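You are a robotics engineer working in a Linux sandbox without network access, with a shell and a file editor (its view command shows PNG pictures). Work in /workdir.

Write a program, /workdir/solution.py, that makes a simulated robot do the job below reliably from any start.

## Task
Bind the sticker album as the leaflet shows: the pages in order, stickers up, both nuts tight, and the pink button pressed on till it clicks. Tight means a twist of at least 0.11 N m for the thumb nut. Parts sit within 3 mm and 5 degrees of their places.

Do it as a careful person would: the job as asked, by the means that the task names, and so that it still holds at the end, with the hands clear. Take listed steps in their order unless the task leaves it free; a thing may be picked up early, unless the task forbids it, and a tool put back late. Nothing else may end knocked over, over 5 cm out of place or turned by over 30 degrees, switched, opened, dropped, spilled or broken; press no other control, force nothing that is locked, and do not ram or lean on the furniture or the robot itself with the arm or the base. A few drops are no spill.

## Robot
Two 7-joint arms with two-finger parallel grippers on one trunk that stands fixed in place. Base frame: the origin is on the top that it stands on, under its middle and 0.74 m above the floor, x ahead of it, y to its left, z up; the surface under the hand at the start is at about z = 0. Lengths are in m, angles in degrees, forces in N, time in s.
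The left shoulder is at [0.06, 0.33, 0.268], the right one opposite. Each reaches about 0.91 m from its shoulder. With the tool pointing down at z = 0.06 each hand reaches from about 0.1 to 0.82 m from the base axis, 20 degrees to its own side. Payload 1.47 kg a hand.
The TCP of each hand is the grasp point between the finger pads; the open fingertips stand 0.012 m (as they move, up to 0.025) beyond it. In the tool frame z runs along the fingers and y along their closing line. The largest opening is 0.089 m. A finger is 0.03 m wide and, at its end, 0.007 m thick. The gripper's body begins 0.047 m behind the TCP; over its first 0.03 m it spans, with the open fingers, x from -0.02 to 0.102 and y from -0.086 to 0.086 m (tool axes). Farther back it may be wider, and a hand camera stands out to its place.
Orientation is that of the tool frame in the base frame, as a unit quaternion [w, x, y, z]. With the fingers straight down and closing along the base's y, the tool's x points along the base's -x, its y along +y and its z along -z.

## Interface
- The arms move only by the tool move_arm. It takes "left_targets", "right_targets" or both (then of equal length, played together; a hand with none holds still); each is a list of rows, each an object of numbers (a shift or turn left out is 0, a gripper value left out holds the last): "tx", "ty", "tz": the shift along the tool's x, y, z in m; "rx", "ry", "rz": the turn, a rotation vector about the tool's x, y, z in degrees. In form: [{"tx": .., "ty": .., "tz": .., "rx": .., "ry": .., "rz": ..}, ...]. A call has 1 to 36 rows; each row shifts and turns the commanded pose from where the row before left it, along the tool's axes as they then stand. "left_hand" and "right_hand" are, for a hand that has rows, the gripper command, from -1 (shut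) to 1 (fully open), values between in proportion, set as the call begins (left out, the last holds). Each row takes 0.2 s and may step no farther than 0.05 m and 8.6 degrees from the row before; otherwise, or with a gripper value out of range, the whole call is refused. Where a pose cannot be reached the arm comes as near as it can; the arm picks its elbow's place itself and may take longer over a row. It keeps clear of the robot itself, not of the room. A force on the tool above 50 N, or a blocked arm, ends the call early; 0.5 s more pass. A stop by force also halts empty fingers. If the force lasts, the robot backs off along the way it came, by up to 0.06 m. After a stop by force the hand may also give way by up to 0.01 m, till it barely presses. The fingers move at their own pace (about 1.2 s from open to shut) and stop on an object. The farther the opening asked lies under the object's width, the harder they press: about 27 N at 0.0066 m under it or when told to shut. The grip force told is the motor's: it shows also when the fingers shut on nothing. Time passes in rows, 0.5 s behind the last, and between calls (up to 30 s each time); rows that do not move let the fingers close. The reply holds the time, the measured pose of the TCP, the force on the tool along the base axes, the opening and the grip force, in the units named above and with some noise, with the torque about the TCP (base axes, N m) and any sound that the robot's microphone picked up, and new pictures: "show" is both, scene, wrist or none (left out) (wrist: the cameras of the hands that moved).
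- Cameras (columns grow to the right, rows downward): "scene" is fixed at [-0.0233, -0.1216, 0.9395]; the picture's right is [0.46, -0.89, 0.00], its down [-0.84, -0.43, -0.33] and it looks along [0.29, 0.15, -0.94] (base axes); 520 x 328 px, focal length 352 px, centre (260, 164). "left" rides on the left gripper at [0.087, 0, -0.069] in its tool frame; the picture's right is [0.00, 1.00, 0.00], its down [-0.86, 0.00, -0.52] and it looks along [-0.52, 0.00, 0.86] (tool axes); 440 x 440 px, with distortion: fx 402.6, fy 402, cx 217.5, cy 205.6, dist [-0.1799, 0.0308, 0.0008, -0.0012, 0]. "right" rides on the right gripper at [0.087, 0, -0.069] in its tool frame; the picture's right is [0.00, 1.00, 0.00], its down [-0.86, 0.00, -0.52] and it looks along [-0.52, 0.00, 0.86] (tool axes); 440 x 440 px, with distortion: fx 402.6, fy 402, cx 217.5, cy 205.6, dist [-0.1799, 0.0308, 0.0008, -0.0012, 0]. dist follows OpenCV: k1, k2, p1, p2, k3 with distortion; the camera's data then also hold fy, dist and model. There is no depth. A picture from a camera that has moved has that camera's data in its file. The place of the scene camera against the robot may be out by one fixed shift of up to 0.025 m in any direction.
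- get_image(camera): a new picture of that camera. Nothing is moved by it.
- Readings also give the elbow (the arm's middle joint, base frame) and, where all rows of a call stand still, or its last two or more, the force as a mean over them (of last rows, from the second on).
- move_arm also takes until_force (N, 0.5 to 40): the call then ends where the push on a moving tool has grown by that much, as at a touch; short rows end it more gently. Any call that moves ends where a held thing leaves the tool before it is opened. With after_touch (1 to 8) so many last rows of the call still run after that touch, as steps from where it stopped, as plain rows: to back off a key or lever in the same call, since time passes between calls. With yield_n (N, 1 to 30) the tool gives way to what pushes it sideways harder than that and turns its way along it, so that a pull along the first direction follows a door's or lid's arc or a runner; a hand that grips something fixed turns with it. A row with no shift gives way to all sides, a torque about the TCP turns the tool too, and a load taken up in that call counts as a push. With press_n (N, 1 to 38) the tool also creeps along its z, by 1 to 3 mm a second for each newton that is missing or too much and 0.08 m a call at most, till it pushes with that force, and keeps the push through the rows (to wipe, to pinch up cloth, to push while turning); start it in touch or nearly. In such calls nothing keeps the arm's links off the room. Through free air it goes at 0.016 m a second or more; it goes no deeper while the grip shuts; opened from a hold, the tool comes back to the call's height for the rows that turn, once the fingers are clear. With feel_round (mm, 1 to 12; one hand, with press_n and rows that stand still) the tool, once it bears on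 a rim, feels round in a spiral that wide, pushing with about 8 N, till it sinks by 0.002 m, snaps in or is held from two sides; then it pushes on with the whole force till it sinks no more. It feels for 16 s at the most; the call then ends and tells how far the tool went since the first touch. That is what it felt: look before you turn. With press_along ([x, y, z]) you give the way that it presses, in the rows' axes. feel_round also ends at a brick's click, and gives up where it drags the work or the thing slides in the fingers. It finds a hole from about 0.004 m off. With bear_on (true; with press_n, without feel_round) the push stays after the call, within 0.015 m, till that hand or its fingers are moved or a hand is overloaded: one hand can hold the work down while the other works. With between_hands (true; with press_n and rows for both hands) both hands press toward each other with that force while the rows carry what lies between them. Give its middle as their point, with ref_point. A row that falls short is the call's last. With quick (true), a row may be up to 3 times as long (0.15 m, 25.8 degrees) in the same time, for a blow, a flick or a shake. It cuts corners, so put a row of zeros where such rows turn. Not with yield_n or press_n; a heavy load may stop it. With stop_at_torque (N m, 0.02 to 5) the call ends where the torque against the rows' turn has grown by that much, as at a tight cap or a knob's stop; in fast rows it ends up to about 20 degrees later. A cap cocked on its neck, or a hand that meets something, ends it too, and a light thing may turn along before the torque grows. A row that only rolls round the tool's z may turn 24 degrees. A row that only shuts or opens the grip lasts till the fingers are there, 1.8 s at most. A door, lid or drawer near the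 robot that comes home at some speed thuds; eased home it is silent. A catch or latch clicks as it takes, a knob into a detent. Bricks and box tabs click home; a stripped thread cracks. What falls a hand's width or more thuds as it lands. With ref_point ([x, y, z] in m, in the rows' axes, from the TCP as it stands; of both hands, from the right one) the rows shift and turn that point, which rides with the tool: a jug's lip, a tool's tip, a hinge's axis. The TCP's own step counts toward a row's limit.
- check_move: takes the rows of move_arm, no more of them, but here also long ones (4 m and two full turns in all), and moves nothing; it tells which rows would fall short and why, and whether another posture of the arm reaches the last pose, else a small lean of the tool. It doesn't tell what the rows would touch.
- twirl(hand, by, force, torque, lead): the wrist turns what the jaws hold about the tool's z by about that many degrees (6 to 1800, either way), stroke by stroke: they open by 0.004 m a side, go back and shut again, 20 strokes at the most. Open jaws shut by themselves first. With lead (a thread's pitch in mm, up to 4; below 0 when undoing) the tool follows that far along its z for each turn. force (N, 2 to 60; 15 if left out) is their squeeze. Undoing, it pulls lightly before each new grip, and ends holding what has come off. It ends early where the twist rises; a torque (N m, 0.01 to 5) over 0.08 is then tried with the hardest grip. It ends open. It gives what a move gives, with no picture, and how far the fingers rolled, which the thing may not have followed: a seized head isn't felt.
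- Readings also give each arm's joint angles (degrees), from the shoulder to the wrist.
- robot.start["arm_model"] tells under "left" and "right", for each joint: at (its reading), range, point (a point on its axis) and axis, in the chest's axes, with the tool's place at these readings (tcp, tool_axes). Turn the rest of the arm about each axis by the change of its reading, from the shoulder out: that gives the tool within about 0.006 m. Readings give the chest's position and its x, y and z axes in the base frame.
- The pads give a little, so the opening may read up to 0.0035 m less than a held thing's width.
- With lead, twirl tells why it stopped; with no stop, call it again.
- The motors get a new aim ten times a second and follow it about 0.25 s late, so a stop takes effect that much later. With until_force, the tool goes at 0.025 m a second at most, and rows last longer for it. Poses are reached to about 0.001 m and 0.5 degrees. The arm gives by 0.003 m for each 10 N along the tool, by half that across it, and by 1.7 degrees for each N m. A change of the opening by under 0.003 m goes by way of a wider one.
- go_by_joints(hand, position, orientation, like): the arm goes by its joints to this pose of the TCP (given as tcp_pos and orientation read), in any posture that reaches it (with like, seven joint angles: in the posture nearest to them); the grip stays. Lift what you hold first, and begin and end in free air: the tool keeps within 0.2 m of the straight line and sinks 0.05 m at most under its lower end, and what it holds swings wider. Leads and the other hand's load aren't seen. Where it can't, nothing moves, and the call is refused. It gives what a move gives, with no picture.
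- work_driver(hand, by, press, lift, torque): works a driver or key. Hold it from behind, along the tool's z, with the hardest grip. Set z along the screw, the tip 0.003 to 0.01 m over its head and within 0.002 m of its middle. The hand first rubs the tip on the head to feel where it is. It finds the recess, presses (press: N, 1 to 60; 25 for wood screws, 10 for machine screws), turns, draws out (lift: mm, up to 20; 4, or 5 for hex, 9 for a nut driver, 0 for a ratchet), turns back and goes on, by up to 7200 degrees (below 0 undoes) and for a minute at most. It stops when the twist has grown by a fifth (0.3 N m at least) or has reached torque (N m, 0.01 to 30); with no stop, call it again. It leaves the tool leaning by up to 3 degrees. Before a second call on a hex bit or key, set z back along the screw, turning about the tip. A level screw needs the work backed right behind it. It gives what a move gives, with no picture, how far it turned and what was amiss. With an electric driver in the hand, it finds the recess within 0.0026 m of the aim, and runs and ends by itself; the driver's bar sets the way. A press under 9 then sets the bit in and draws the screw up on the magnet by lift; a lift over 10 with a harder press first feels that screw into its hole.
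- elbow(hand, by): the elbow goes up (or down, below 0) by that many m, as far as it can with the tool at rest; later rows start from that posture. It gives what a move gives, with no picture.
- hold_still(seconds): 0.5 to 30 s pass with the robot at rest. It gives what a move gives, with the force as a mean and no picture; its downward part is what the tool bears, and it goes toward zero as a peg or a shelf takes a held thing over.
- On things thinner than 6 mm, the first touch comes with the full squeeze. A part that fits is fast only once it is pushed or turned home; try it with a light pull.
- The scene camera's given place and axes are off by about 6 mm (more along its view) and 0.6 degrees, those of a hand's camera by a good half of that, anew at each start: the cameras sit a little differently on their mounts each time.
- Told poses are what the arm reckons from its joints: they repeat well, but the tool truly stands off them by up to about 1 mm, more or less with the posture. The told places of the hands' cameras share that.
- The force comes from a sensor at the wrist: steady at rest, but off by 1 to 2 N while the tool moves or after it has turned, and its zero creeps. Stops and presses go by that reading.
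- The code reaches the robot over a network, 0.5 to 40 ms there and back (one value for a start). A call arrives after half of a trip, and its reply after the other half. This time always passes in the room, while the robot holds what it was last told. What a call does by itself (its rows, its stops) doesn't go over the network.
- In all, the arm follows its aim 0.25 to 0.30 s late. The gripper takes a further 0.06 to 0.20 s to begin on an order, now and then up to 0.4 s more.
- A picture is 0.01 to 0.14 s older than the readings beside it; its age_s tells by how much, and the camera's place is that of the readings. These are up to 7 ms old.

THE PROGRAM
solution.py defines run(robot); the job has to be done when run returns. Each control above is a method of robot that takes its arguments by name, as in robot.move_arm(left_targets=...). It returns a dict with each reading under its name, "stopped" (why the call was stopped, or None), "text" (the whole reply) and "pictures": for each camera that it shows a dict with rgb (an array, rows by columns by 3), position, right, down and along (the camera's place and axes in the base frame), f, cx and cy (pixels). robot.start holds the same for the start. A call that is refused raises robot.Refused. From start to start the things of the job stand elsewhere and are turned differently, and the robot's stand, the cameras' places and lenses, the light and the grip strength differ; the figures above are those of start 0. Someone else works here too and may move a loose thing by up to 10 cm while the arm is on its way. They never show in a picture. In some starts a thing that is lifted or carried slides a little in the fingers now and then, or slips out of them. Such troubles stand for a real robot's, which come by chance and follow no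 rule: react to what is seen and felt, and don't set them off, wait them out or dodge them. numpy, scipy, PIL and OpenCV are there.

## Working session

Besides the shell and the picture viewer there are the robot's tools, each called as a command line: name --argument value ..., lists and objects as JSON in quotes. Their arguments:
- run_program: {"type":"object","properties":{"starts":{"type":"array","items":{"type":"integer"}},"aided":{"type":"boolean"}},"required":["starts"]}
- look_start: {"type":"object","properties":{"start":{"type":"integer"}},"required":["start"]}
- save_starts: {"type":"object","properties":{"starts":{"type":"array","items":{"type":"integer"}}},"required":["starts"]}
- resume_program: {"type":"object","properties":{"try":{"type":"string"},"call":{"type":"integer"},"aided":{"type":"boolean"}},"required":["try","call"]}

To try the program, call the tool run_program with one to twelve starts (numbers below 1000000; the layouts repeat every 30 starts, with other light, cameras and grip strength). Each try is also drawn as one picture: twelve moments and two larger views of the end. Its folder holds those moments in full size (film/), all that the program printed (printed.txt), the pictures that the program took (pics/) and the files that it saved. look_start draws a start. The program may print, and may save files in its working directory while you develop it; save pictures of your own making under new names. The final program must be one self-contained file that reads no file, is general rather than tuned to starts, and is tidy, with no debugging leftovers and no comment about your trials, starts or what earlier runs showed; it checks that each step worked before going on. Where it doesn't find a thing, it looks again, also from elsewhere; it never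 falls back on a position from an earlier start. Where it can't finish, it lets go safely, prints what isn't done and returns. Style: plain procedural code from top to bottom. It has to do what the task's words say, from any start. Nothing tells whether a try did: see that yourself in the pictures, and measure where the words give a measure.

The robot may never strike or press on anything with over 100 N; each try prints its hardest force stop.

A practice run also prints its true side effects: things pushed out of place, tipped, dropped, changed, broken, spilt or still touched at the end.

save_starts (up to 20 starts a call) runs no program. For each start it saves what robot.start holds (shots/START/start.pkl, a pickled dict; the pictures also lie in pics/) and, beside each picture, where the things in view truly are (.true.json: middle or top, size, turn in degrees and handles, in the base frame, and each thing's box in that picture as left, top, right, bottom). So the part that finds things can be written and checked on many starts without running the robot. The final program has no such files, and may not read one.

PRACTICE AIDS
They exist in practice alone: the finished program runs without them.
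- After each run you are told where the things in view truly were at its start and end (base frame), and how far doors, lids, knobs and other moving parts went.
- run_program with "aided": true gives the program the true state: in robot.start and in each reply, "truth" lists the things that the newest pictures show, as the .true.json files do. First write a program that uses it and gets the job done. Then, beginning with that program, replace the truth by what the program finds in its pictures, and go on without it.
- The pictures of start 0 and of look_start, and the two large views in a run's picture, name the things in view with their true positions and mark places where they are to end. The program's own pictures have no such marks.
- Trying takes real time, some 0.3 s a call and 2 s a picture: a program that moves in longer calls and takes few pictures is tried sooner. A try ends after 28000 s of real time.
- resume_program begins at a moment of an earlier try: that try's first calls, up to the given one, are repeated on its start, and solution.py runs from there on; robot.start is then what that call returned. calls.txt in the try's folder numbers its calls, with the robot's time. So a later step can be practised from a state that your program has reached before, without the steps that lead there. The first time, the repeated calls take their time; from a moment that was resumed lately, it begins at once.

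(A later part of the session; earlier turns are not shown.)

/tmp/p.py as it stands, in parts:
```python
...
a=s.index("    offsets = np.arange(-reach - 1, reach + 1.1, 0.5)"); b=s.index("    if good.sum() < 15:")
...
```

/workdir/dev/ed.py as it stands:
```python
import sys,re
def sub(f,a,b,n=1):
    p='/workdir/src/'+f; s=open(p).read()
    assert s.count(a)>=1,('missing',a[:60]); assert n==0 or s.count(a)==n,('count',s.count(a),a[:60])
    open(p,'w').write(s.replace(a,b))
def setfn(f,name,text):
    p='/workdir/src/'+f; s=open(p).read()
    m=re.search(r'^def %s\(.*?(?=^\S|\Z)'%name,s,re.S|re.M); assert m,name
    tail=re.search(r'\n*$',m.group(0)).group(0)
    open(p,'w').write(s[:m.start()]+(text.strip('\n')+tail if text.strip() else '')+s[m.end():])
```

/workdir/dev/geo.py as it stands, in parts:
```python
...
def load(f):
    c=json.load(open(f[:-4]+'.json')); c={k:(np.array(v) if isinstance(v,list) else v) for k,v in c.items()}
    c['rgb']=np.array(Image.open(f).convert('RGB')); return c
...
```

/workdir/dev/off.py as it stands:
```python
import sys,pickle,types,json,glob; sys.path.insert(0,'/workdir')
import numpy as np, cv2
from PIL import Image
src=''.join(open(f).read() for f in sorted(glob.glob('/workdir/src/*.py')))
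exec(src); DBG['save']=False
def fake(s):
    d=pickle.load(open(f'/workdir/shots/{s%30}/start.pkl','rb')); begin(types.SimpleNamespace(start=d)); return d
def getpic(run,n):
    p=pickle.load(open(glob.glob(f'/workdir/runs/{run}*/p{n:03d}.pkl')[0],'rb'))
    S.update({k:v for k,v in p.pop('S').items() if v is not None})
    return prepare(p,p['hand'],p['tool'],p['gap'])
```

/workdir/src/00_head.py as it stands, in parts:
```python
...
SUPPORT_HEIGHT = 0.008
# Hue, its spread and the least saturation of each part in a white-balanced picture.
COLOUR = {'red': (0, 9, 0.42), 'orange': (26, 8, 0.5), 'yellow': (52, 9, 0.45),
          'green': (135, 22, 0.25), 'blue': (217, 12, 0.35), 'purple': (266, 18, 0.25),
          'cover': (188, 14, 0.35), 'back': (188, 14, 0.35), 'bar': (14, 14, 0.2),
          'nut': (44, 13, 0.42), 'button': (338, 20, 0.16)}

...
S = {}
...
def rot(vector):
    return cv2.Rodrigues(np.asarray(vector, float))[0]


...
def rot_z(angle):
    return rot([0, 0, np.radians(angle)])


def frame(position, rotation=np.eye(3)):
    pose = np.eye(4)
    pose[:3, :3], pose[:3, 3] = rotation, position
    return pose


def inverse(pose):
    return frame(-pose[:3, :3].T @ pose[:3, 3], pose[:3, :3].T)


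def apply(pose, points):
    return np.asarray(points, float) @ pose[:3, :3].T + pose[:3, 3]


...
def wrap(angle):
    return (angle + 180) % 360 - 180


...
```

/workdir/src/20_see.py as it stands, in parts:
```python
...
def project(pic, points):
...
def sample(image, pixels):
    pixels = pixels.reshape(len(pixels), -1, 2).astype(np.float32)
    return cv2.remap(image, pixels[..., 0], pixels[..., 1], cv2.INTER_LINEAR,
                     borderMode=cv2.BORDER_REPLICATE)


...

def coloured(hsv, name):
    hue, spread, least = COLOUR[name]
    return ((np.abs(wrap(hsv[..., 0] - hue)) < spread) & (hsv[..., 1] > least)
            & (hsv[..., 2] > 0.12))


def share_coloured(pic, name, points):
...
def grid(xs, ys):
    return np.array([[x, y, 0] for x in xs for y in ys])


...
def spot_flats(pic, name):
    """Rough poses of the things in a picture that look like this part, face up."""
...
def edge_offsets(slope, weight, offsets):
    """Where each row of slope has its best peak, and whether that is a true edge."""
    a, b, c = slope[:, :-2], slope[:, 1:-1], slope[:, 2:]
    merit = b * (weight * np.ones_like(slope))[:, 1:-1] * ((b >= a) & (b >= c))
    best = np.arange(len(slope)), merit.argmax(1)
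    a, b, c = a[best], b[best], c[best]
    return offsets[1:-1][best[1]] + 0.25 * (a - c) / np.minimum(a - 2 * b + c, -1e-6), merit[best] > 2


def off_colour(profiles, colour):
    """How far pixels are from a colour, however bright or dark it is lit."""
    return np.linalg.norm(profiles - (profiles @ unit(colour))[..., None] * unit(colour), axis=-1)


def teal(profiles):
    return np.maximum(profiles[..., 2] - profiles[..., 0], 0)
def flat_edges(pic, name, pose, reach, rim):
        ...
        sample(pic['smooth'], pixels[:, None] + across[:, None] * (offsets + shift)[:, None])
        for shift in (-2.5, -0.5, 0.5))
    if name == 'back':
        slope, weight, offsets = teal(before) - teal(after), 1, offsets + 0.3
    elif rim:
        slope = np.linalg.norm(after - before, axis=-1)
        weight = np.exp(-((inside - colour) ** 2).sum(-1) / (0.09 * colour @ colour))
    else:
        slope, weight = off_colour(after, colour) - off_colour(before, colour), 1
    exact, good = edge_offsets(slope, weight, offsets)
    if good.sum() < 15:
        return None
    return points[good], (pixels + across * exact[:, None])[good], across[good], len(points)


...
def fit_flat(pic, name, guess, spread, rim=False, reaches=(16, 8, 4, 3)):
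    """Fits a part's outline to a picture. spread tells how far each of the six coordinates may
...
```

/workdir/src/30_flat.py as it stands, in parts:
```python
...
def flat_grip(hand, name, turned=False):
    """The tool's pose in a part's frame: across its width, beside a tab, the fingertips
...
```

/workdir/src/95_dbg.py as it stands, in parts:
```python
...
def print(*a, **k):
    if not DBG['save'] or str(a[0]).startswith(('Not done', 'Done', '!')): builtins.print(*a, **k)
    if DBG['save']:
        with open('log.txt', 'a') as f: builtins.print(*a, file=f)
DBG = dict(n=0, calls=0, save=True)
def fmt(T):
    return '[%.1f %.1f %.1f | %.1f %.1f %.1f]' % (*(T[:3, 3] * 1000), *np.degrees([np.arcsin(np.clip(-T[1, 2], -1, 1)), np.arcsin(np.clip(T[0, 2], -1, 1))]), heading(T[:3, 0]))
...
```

View /workdir/out/a.png

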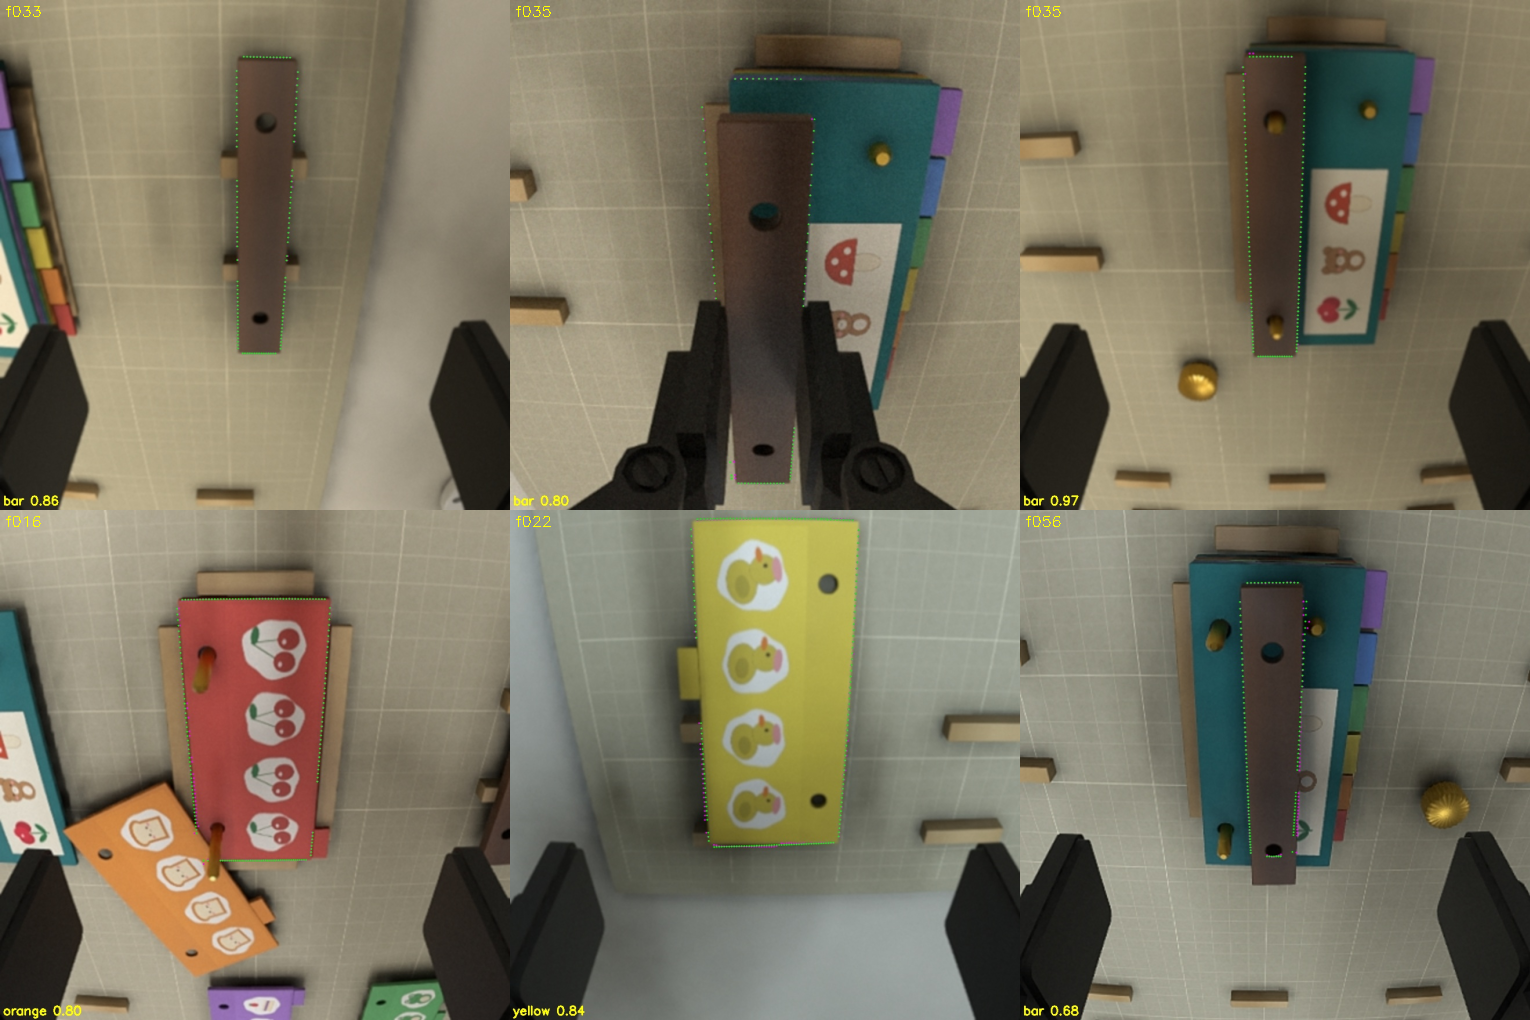

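```bash
cd /workdir && python3 - <<'EOF'
import json
for x in json.load(open('shots/0/pics/000_scene.true.json'))['things']: print({k:v for k,v in x.items() if k not in('box',)})
EOF
cat > /tmp/c.py <<'EOF'
exec(open('/workdir/dev/off.py').read())
fake(0)
def gp(run,n): return getpic(run,n)
for run,n,name in (('010_start8',33,'bar'),('010_start6',34,'bar'),('010_start9',42,'bar')):
    pic=gp(run,n); a=S['album'][pic['hand']]
    pose=a@frame([-0.115,0,0.023-0.0127])
    pts=apply(pose,grid([-0.005,0,0.005],np.linspace(-0.055,0.055,12)))
    h=sample(pic['hsv'],project(pic,pts))[:,0]; print(run,np.percentile(wrap(h[:,0]),[5,50,95]),np.percentile(h[:,1],[5,50,95]),np.percentile(h[:,2],[5,50,95]))
    pts=apply(a,grid([0.029],np.linspace(-0.03,0.03,12)))
    fit_flat(pic,'bar',pose,(0.01,0.01,0.0001,0.1,0.1,5))
    for y in (0.05,0,-0.05):
        xs=np.arange(-0.013,0.0131,0.001); print(y,sample(pic['smooth'],project(pic,apply(pose,grid(xs,[y]))))[:,0].mean(1).round(0))
    ys=np.r_[np.arange(-0.067,-0.055,0.001),np.arange(0.056,0.068,0.001)]; print('ends',sample(pic['smooth'],project(pic,apply(pose,grid([0],ys))))[:,0].mean(1).round(0))
EOF
python3 /tmp/c.py
```

```text
{'name': 'sticker page', 'centre': [0.322, -0.164, 0.018], 'size': [0.12, 0.059, 0.002], 'yaw': -90.0, 'tilt': 0, 'foot_top_z': [0.017, 0.02]}
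{'name': 'sticker page', 'centre': [0.421, 0.286, 0.018], 'size': [0.12, 0.059, 0.002], 'yaw': -90.0, 'tilt': 0, 'foot_top_z': [0.017, 0.02]}
{'name': 'sticker page', 'centre': [0.222, -0.164, 0.018], 'size': [0.12, 0.059, 0.002], 'yaw': -90.0, 'tilt': 0, 'foot_top_z': [0.017, 0.02]}
{'name': 'sticker page', 'centre': [0.221, 0.286, 0.018], 'size': [0.12, 0.059, 0.002], 'yaw': -90.0, 'tilt': 0, 'foot_top_z': [0.017, 0.02]}
{'name': 'sticker page', 'centre': [0.422, -0.164, 0.018], 'size': [0.12, 0.059, 0.002], 'yaw': -90.0, 'tilt': 0, 'foot_top_z': [0.017, 0.02]}
{'name': 'sticker page', 'centre': [0.321, 0.286, 0.018], 'size': [0.12, 0.059, 0.002], 'yaw': -90.0, 'tilt': 0, 'foot_top_z': [0.017, 0.02]}
{'name': 'album cover', 'centre': [0.432, 0.061, 0.021], 'size': [0.12, 0.052, 0.008], 'yaw': -90.0, 'tilt': 0, 'foot_top_z': [0.017, 0.025]}
{'name': 'spine bar', 'centre': [0.207, 0.061, 0.02], 'size': [0.12, 0.018, 0.006], 'yaw': -90.0, 'tilt': 0, 'foot_top_z': [0.017, 0.023]}
{'name': 'thumb nut', 'centre': [0.382, 0.178, 0.016], 'size': [0.019, 0.019, 0.013], 'yaw': -52.0, 'tilt': 0, 'foot_top_z': [0.009, 0.022]}
{'name': 'thumb nut', 'centre': [0.396, 0.381, 0.007], 'size': [0.019, 0.019, 0.013], 'yaw': 34.0, 'tilt': 0, 'foot_top_z': [0.0, 0.013]}
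{'name': 'press button', 'centre': [0.328, 0.156, 0.015], 'size': [0.018, 0.018, 0.012], 'yaw': 109.0, 'tilt': 0, 'foot_top_z': [0.009, 0.021]}
{'name': 'album back', 'centre': [0.322, 0.061, 0.027], 'size': [0.12, 0.052, 0.036], 'yaw': -90.0, 'tilt': 0, 'foot_top_z': [0.009, 0.045]}
{'name': 'cream project board', 'centre': [0.322, 0.061, 0.009], 'size': [0.59, 0.32, 0.017], 'yaw': -90.0, 'tilt': 0, 'foot_top_z': [0.0, 0.017]}
{'name': 'sticker album leaflet', 'centre': [0.608, 0.032, 0.133], 'size': [0.42, 0.193, 0.265], 'yaw': -88.0, 'tilt': 0, 'foot_top_z': [0.0, 0.265]}
010_start8 [-19.27  -4.59   9.8 ] [0.13 0.16 0.25] [0.26 0.29 0.33]
  FIT 33 bar [257.0 110.8 23.8 | -0.1 0.0 0.0] 0.88 146
0.05 [125. 122. 120. 118.  94.  74.  72.  71.  71.  71.  71.  71.  71.  71.  71.  72.  73.  75.  75.  76.  78.  81. 102. 125. 130. 132. 137.]
0 [87. 83. 78. 73. 65. 64. 63. 62. 62. 61. 60. 61. 61. 62. 62. 63. 64. 65. 66. 67. 67. 66. 66. 74. 79. 88. 97.]
-0.05 [106. 103.  97.  84.  68.  66.  67.  65.  64.  65.  65.  65.  67.  68.  68.  69.  71.  73.  75.  76.  76.  76.  79.  88.  92. 101. 110.]
ends [116. 110. 107. 102.  93.  80.  68.  51.  66.  70.  71.  71.  70.  71.  71.  71.  83. 114. 137. 141. 141. 141. 142. 143. 145. 146.]
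010_start6 [-134.31   -6.94   10.35] [0.12 0.16 0.24] [0.27 0.31 0.35]
  FIT 34 bar [206.7 62.6 23.0 | -0.0 0.0 -0.2] 0.76 146
0.05 [131. 126. 125. 126. 108.  81.  76.  75.  76.  77.  77.  77.  77.  78.  78.  81.  82.  83.  83.  82.  84.  83.  98. 134. 138. 137. 141.]
0 [ 90.  86.  81.  79.  73.  71.  70.  69.  67.  66.  65.  68.  68.  68.  69.  69.  71.  70.  69.  74.  74.  75.  71.  71.  81.  93. 104.]
-0.05 [105. 101.  96.  72.  62.  63.  65.  66.  63.  63.  64.  65.  64.  66.  66.  66.  71.  73.  73.  72.  73.  75.  72.  83.  87.  97. 106.]
ends [106. 102.  95.  88.  78.  72.  57.  53.  68.  67.  66.  66.  67.  80.  79.  83. 107. 130. 138. 141. 142. 142. 145. 147. 148. 150.]
010_start9 [-51.06  -4.96   8.16] [0.14 0.17 0.26] [0.23 0.26 0.31]
  FIT 42 bar [256.7 110.2 23.6 | -0.0 -0.0 0.2] 0.84 146
0.05 [115. 113. 111. 109.  70.  66.  65.  63.  63.  62.  63.  63.  63.  64.  64.  64.  65.  66.  67.  67.  68.  73. 110. 121. 124. 125. 143.]
0 [77. 69. 59. 54. 54. 58. 55. 55. 53. 53. 54. 53. 54. 55. 54. 55. 57. 59. 58. 59. 59. 59. 67. 74. 81. 86. 99.]
-0.05 [ 96.  90.  64.  53.  57.  64.  63.  63.  63.  63.  63.  64.  65.  65.  66.  67.  68.  70.  71.  71.  72.  71.  82.  86.  94. 100. 117.]
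ends [109. 103. 100.  95.  84.  69.  61.  48.  59.  69.  69.  69.  68.  63.  63.  63.  68. 110. 133. 131. 132. 133. 135. 136. 137. 138.]
```

```bash
cd /workdir && cat > /tmp/e.py <<'EOF'
exec(open('/workdir/dev/ed.py').read())
setfn('20_see.py','off_colour','''
def off_colour(profiles, colour):
    """How far pixels are from a colour in light or shade."""
    light = np.clip(profiles @ colour / (colour @ colour), 0.5, 1.1)
    return np.linalg.norm(profiles - light[..., None] * colour, axis=-1)
''')
sub('00_head.py','''# Hue, its spread and the least saturation of each part in a white-balanced picture.
COLOUR = {'red': (0, 9, 0.42), 'orange': (26, 8, 0.5), 'yellow': (52, 9, 0.45),
          'green': (135, 22, 0.25), 'blue': (217, 12, 0.35), 'purple': (266, 18, 0.25),
          'cover': (188, 14, 0.35), 'back': (188, 14, 0.35), 'bar': (14, 14, 0.2),
          'nut': (44, 13, 0.42), 'button': (338, 20, 0.16)}''','''# Hue, its spread and the range of saturation of each part in a white-balanced picture.
COLOUR = {'red': (0, 9, 0.42, 1), 'orange': (26, 8, 0.5, 1), 'yellow': (52, 9, 0.45, 1),
          'green': (135, 22, 0.25, 1), 'blue': (217, 12, 0.35, 1), 'purple': (266, 18, 0.25, 1),
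          'cover': (188, 14, 0.35, 1), 'back': (188, 14, 0.35, 1), 'bar': (-8, 29, 0.08, 0.46),
          'nut': (44, 13, 0.42, 1), 'button': (338, 20, 0.16, 0.55)}''')
setfn('20_see.py','coloured','''
def coloured(hsv, name):
    hue, spread, least, most = COLOUR[name]
    return ((np.abs(wrap(hsv[..., 0] - hue)) < spread) & (hsv[..., 1] > least)
            & (hsv[..., 1] <= most) & (hsv[..., 2] > 0.12))
''')
EOF
python3 /tmp/e.py
cat > /tmp/c.py <<'EOF'
exec(open('/workdir/dev/off.py').read())
fake(0); ims=[]
for run,n,name in (('010_start8',33,'bar'),('010_start6',34,'bar'),('010_start9',42,'bar'),('010_start9',56,'bar')):
    pic=getpic(run,n); a=S['album'][pic['hand']]
    pose=a@frame([-0.115,0,0.023-0.0127]) if n!=56 else a@frame([0,0.006,0.024])
    print([fmt(p) for p in spot_flats(pic,'bar')])
    fit_flat(pic,'bar',pose,(0.01,0.01,0.01,5,5,5)); ims.append(DBG['last'])
    ims.append(cv2.resize((coloured(pic['hsv'],'bar')[...,None]*np.uint8([255,255,255])).astype(np.uint8),None,fx=2,fy=2))
for run,n,name in (('010_start8',34,'bar'),('010_start6',35,'bar'),('010_start9',43,'bar')):
    pic=getpic(run,n); a=S['album'][pic['hand']]
    pose=pic['tool']@inverse(flat_grip(pic['hand'],'bar'))@frame([0,0,-0.002])
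    print(fmt(pose))
    fit_flat(pic,'bar',pose,(0.002,0.01,0.005,10,5,2)); ims.append(DBG['last'])
ims.append(cv2.resize((coloured(pic['hsv'],'bar')[...,None]*np.uint8([255,255,255])).astype(np.uint8),None,fx=2,fy=2))
Image.fromarray(cv2.resize(np.vstack([np.hstack(ims[i:i+4]) for i in (0,4,8)]),None,fx=0.42,fy=0.42,interpolation=cv2.INTER_AREA)).save('out/a.png')
EOF
python3 /tmp/c.py
```

```text
['[257.1 110.2 23.0 | -0.0 0.0 0.3]']
  FIT 33 bar [257.1 107.2 31.2 | -4.1 -0.8 -0.1] 0.75 146
['[206.6 61.6 23.0 | -0.0 0.0 -0.2]']
  FIT 34 bar [207.8 55.3 41.4 | -10.6 0.9 0.4] 0.57 146
['[256.8 109.6 23.0 | -0.0 0.0 0.2]']
  FIT 42 bar [256.1 105.6 34.7 | -6.6 0.4 -0.3] 0.68 146
['[367.8 124.4 23.0 | -0.0 0.0 1.9]']
  FIT 56 bar [371.6 115.9 38.5 | -1.5 -1.2 2.0] 0.97 146
[389.1 111.1 59.3 | 0.2 0.0 -0.0]
  FIT 34 bar [388.9 110.8 60.5 | -0.3 -0.2 0.2] 0.91 99
[339.4 62.7 58.9 | -0.2 0.0 -0.3]
  FIT 35 bar [339.9 60.7 65.8 | -4.6 1.3 -0.0] 0.72 101
[389.5 109.9 60.3 | 0.2 0.0 0.1]
  FIT 43 bar [389.4 106.4 68.9 | -6.1 1.0 1.0] 0.67 97
```

View /workdir/out/a.png

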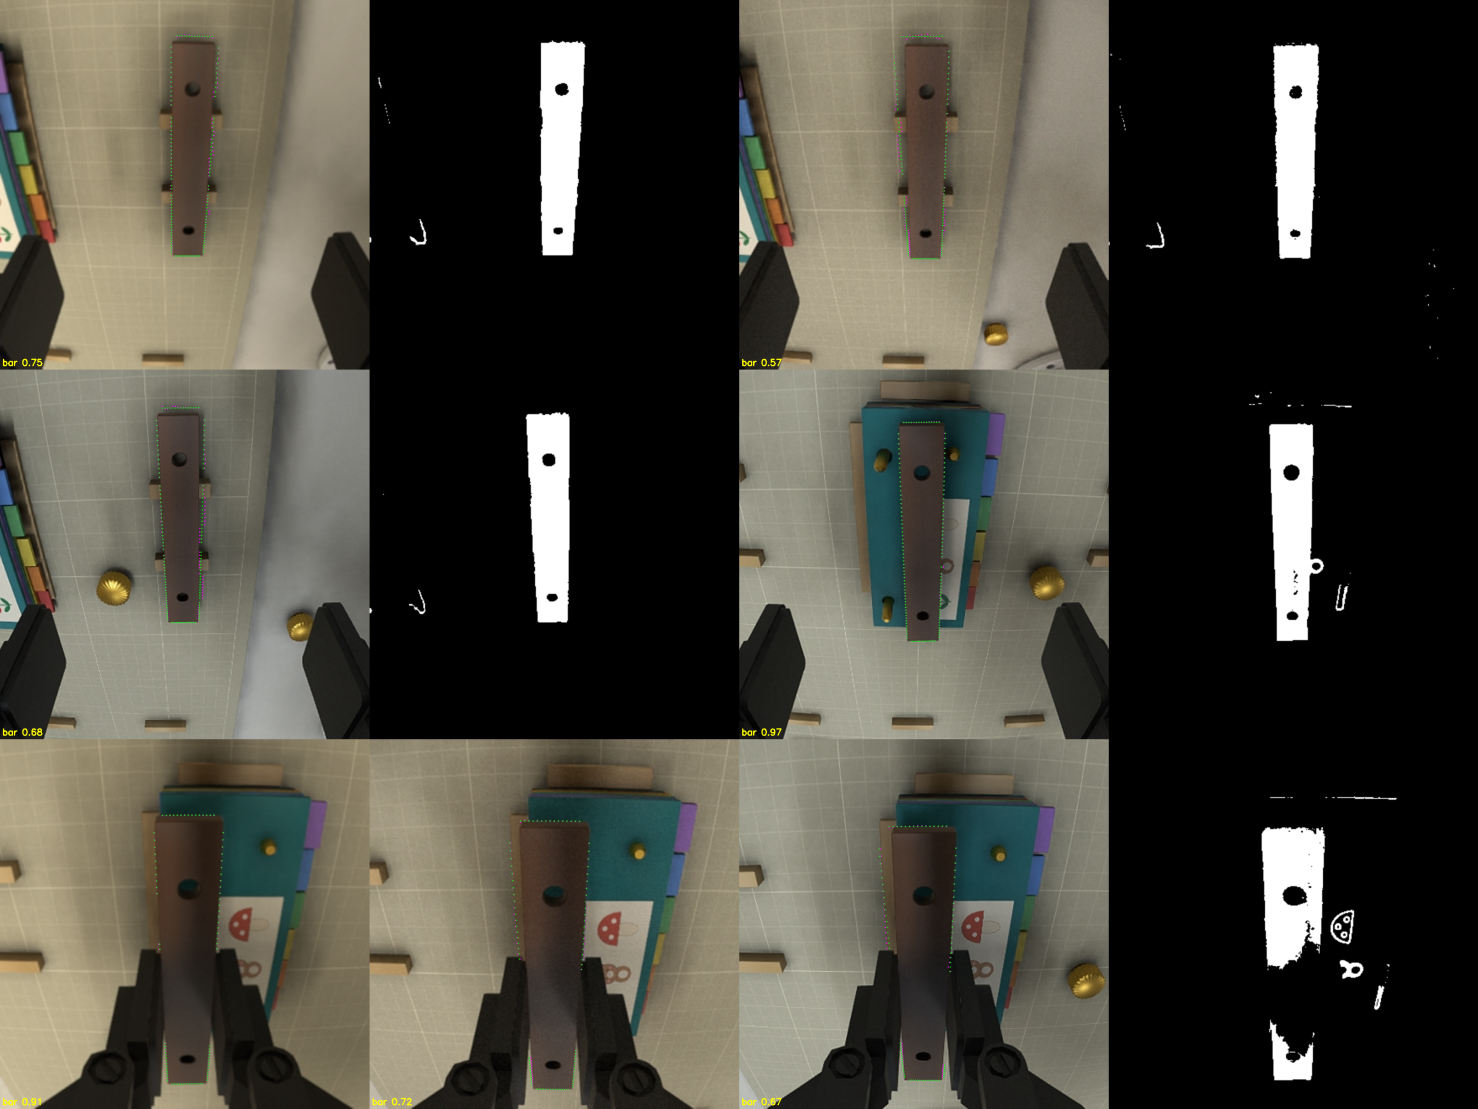

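```bash
cd /workdir && cat > /tmp/e.py <<'EOF'
exec(open('/workdir/dev/ed.py').read())
sub('20_see.py','''        slope, weight = off_colour(after, colour) - off_colour(before, colour), 1
''','''        slope = off_colour(after, colour) - off_colour(before, colour)
        weight = 1 / (1 + (off_colour(inside, colour) / (0.08 * np.linalg.norm(colour))) ** 4)
''')
sub('20_see.py','0.5, 1.1)','0.4, 1.3)')
sub('20_see.py','merit[best] > 2','merit[best] > 1')
EOF
python3 /tmp/e.py; python3 /tmp/c.py
cat > /tmp/d.py <<'EOF'
exec(open('/workdir/dev/off.py').read())
import re
fake(0)
for run in ('009_start0','010_start6','010_start8','010_start9','010_start14'):
    f=glob.glob(f'runs/{run}/log.txt') or glob.glob(f'runs/{run}/printed.txt')
    L=[l for l in open(f[0]) if not l.startswith('  .')]
    for l,nx in zip(L,L[1:]+['']):
        m=re.match(r'  FIT (\d+) (\w+) \[(.*) \| (.*)\] (\S+)',l)
        if not m or m[2] in('back','bar') or nx.startswith('SEAT'): continue
        pic=getpic(run,int(m[1])); p=np.array(m[3].split(),float)/1000; a=np.array(m[4].split(),float)
        pose=frame(p,rot(np.radians([a[0],a[1],0]))@rot_z(a[2]))
        import io,contextlib
        with contextlib.redirect_stdout(io.StringIO()): q,sc=fit_flat(pic,m[2],pose@frame([0.001,0.002,0.001]),(0.005,0.01,0.005,10,5,3))
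        d=inverse(pose)@q
        if sc<0.93 or np.linalg.norm(d[:3,3])>0.0006: print(run,m[1],m[2],'held' if nx.startswith('HELD') else 'lying',fmt(q),'d',(d[:3,3]*1000).round(1),m[5],'%.2f'%sc)
EOF
python3 /tmp/d.py
```

```text
['[257.1 110.2 23.0 | -0.0 0.0 0.3]']
  FIT 33 bar [257.2 110.1 26.4 | -2.2 0.6 0.1] 0.82 146
['[206.6 61.6 23.0 | -0.0 0.0 -0.2]']
  FIT 34 bar [206.7 61.9 25.5 | -2.2 1.2 -0.2] 0.88 146
['[256.8 109.6 23.0 | -0.0 0.0 0.2]']
  FIT 42 bar [256.7 109.4 26.6 | -2.6 0.2 0.1] 0.92 146
['[367.8 124.4 23.0 | -0.0 0.0 1.9]']
  FIT 56 bar [371.7 116.1 37.8 | -1.0 -0.7 2.0] 0.97 146
[389.1 111.1 59.3 | 0.2 0.0 -0.0]
  FIT 34 bar [388.9 110.6 61.0 | -0.7 -0.0 0.2] 0.88 101
[339.4 62.7 58.9 | -0.2 0.0 -0.3]
  FIT 35 bar [339.9 60.5 66.1 | -4.8 1.3 -0.0] 0.68 101
[389.5 109.9 60.3 | 0.2 0.0 0.1]
  FIT 43 bar [388.9 110.3 60.9 | -0.8 0.3 0.2] 0.80 99
009_start0 16 orange lying [424.2 286.1 19.6 | -0.4 0.0 -0.2] d [ 0.   0.  -0.2] 0.96 0.92
009_start0 20 yellow lying [224.5 -164.2 18.0 | -1.4 -0.1 0.1] d [-0.3 -0.2 -2.1] 0.80 0.83
010_start6 18 yellow lying [224.9 -163.0 19.4 | -0.3 -0.2 -0.1] d [-0.2 -0.4 -2. ] 0.83 0.83
010_start8 18 yellow lying [274.9 -114.2 19.2 | -0.4 0.4 0.1] d [-0.2 -0.1 -1.1] 0.86 0.84
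010_start8 19 yellow held [372.3 110.8 57.8 | -0.1 1.0 -0.3] d [-0.  -0.  -0.1] 0.96 0.93
010_start9 22 yellow lying [291.4 -75.1 18.8 | -6.4 2.3 -0.6] d [-0.1  0.  -0.2] 0.84 0.93
010_start9 38 cover held [371.8 111.7 59.4 | -0.1 0.8 0.1] d [ 0.1  0.4 -0. ] 0.84 0.85
010_start14 17 yellow lying [274.8 -116.9 18.6 | 1.0 0.9 -0.0] d [-0.1 -3.5 -2.6] 0.84 0.68
010_start14 21 yellow lying [372.7 108.5 22.0 | -1.0 -3.5 0.3] d [-0.1  1.7 -0.3] 0.89 0.86
010_start14 25 yellow lying [372.4 108.0 21.5 | -1.0 -3.4 0.3] d [-0.2  1.5 -0. ] 0.84 0.81
010_start14 26 yellow lying [373.1 112.2 57.6 | 0.9 -3.1 0.1] d [ 1.5 -0.6 -5. ] 0.74 0.93
010_start14 26 yellow lying [373.1 112.2 57.5 | 0.9 -3.1 0.0] d [ 1.5 -0.6 -4.9] 0.75 0.93
010_start14 26 yellow lying [373.1 112.2 57.5 | 0.9 -3.2 0.0] d [-0.2  5.4  0.6] 0.39 0.93
010_start14 26 yellow lying [373.1 112.2 57.5 | 0.9 -3.1 0.1] d [ 1.6  0.5 -5. ] 0.44 0.93
010_start14 26 yellow lying [373.1 112.2 57.5 | 0.9 -3.1 0.0] d [ 1.5  6.  -2.3] 0.50 0.93
010_start14 26 yellow lying [373.7 127.3 57.8 | -1.3 0.4 0.7] d [ 0.8  2.6 -0.6] 0.23 0.51
010_start14 26 yellow lying [373.5 101.2 57.2 | 0.9 -0.3 0.1] d [0.1 0.1 0.3] 0.47 0.55
010_start14 26 yellow lying [373.1 112.2 57.5 | 0.9 -3.1 0.1] d [ 1.5  4.7 -5. ] 0.27 0.93
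010_start14 26 yellow held [377.1 106.9 65.4 | -12.9 8.5 2.3] d [ 3.7 -4.2  3.2] 0.18 0.35
010_start14 29 yellow lying [373.6 107.4 22.5 | -1.2 -3.5 -0.4] d [-0.2 -0.6  0.4] 0.83 0.82
```

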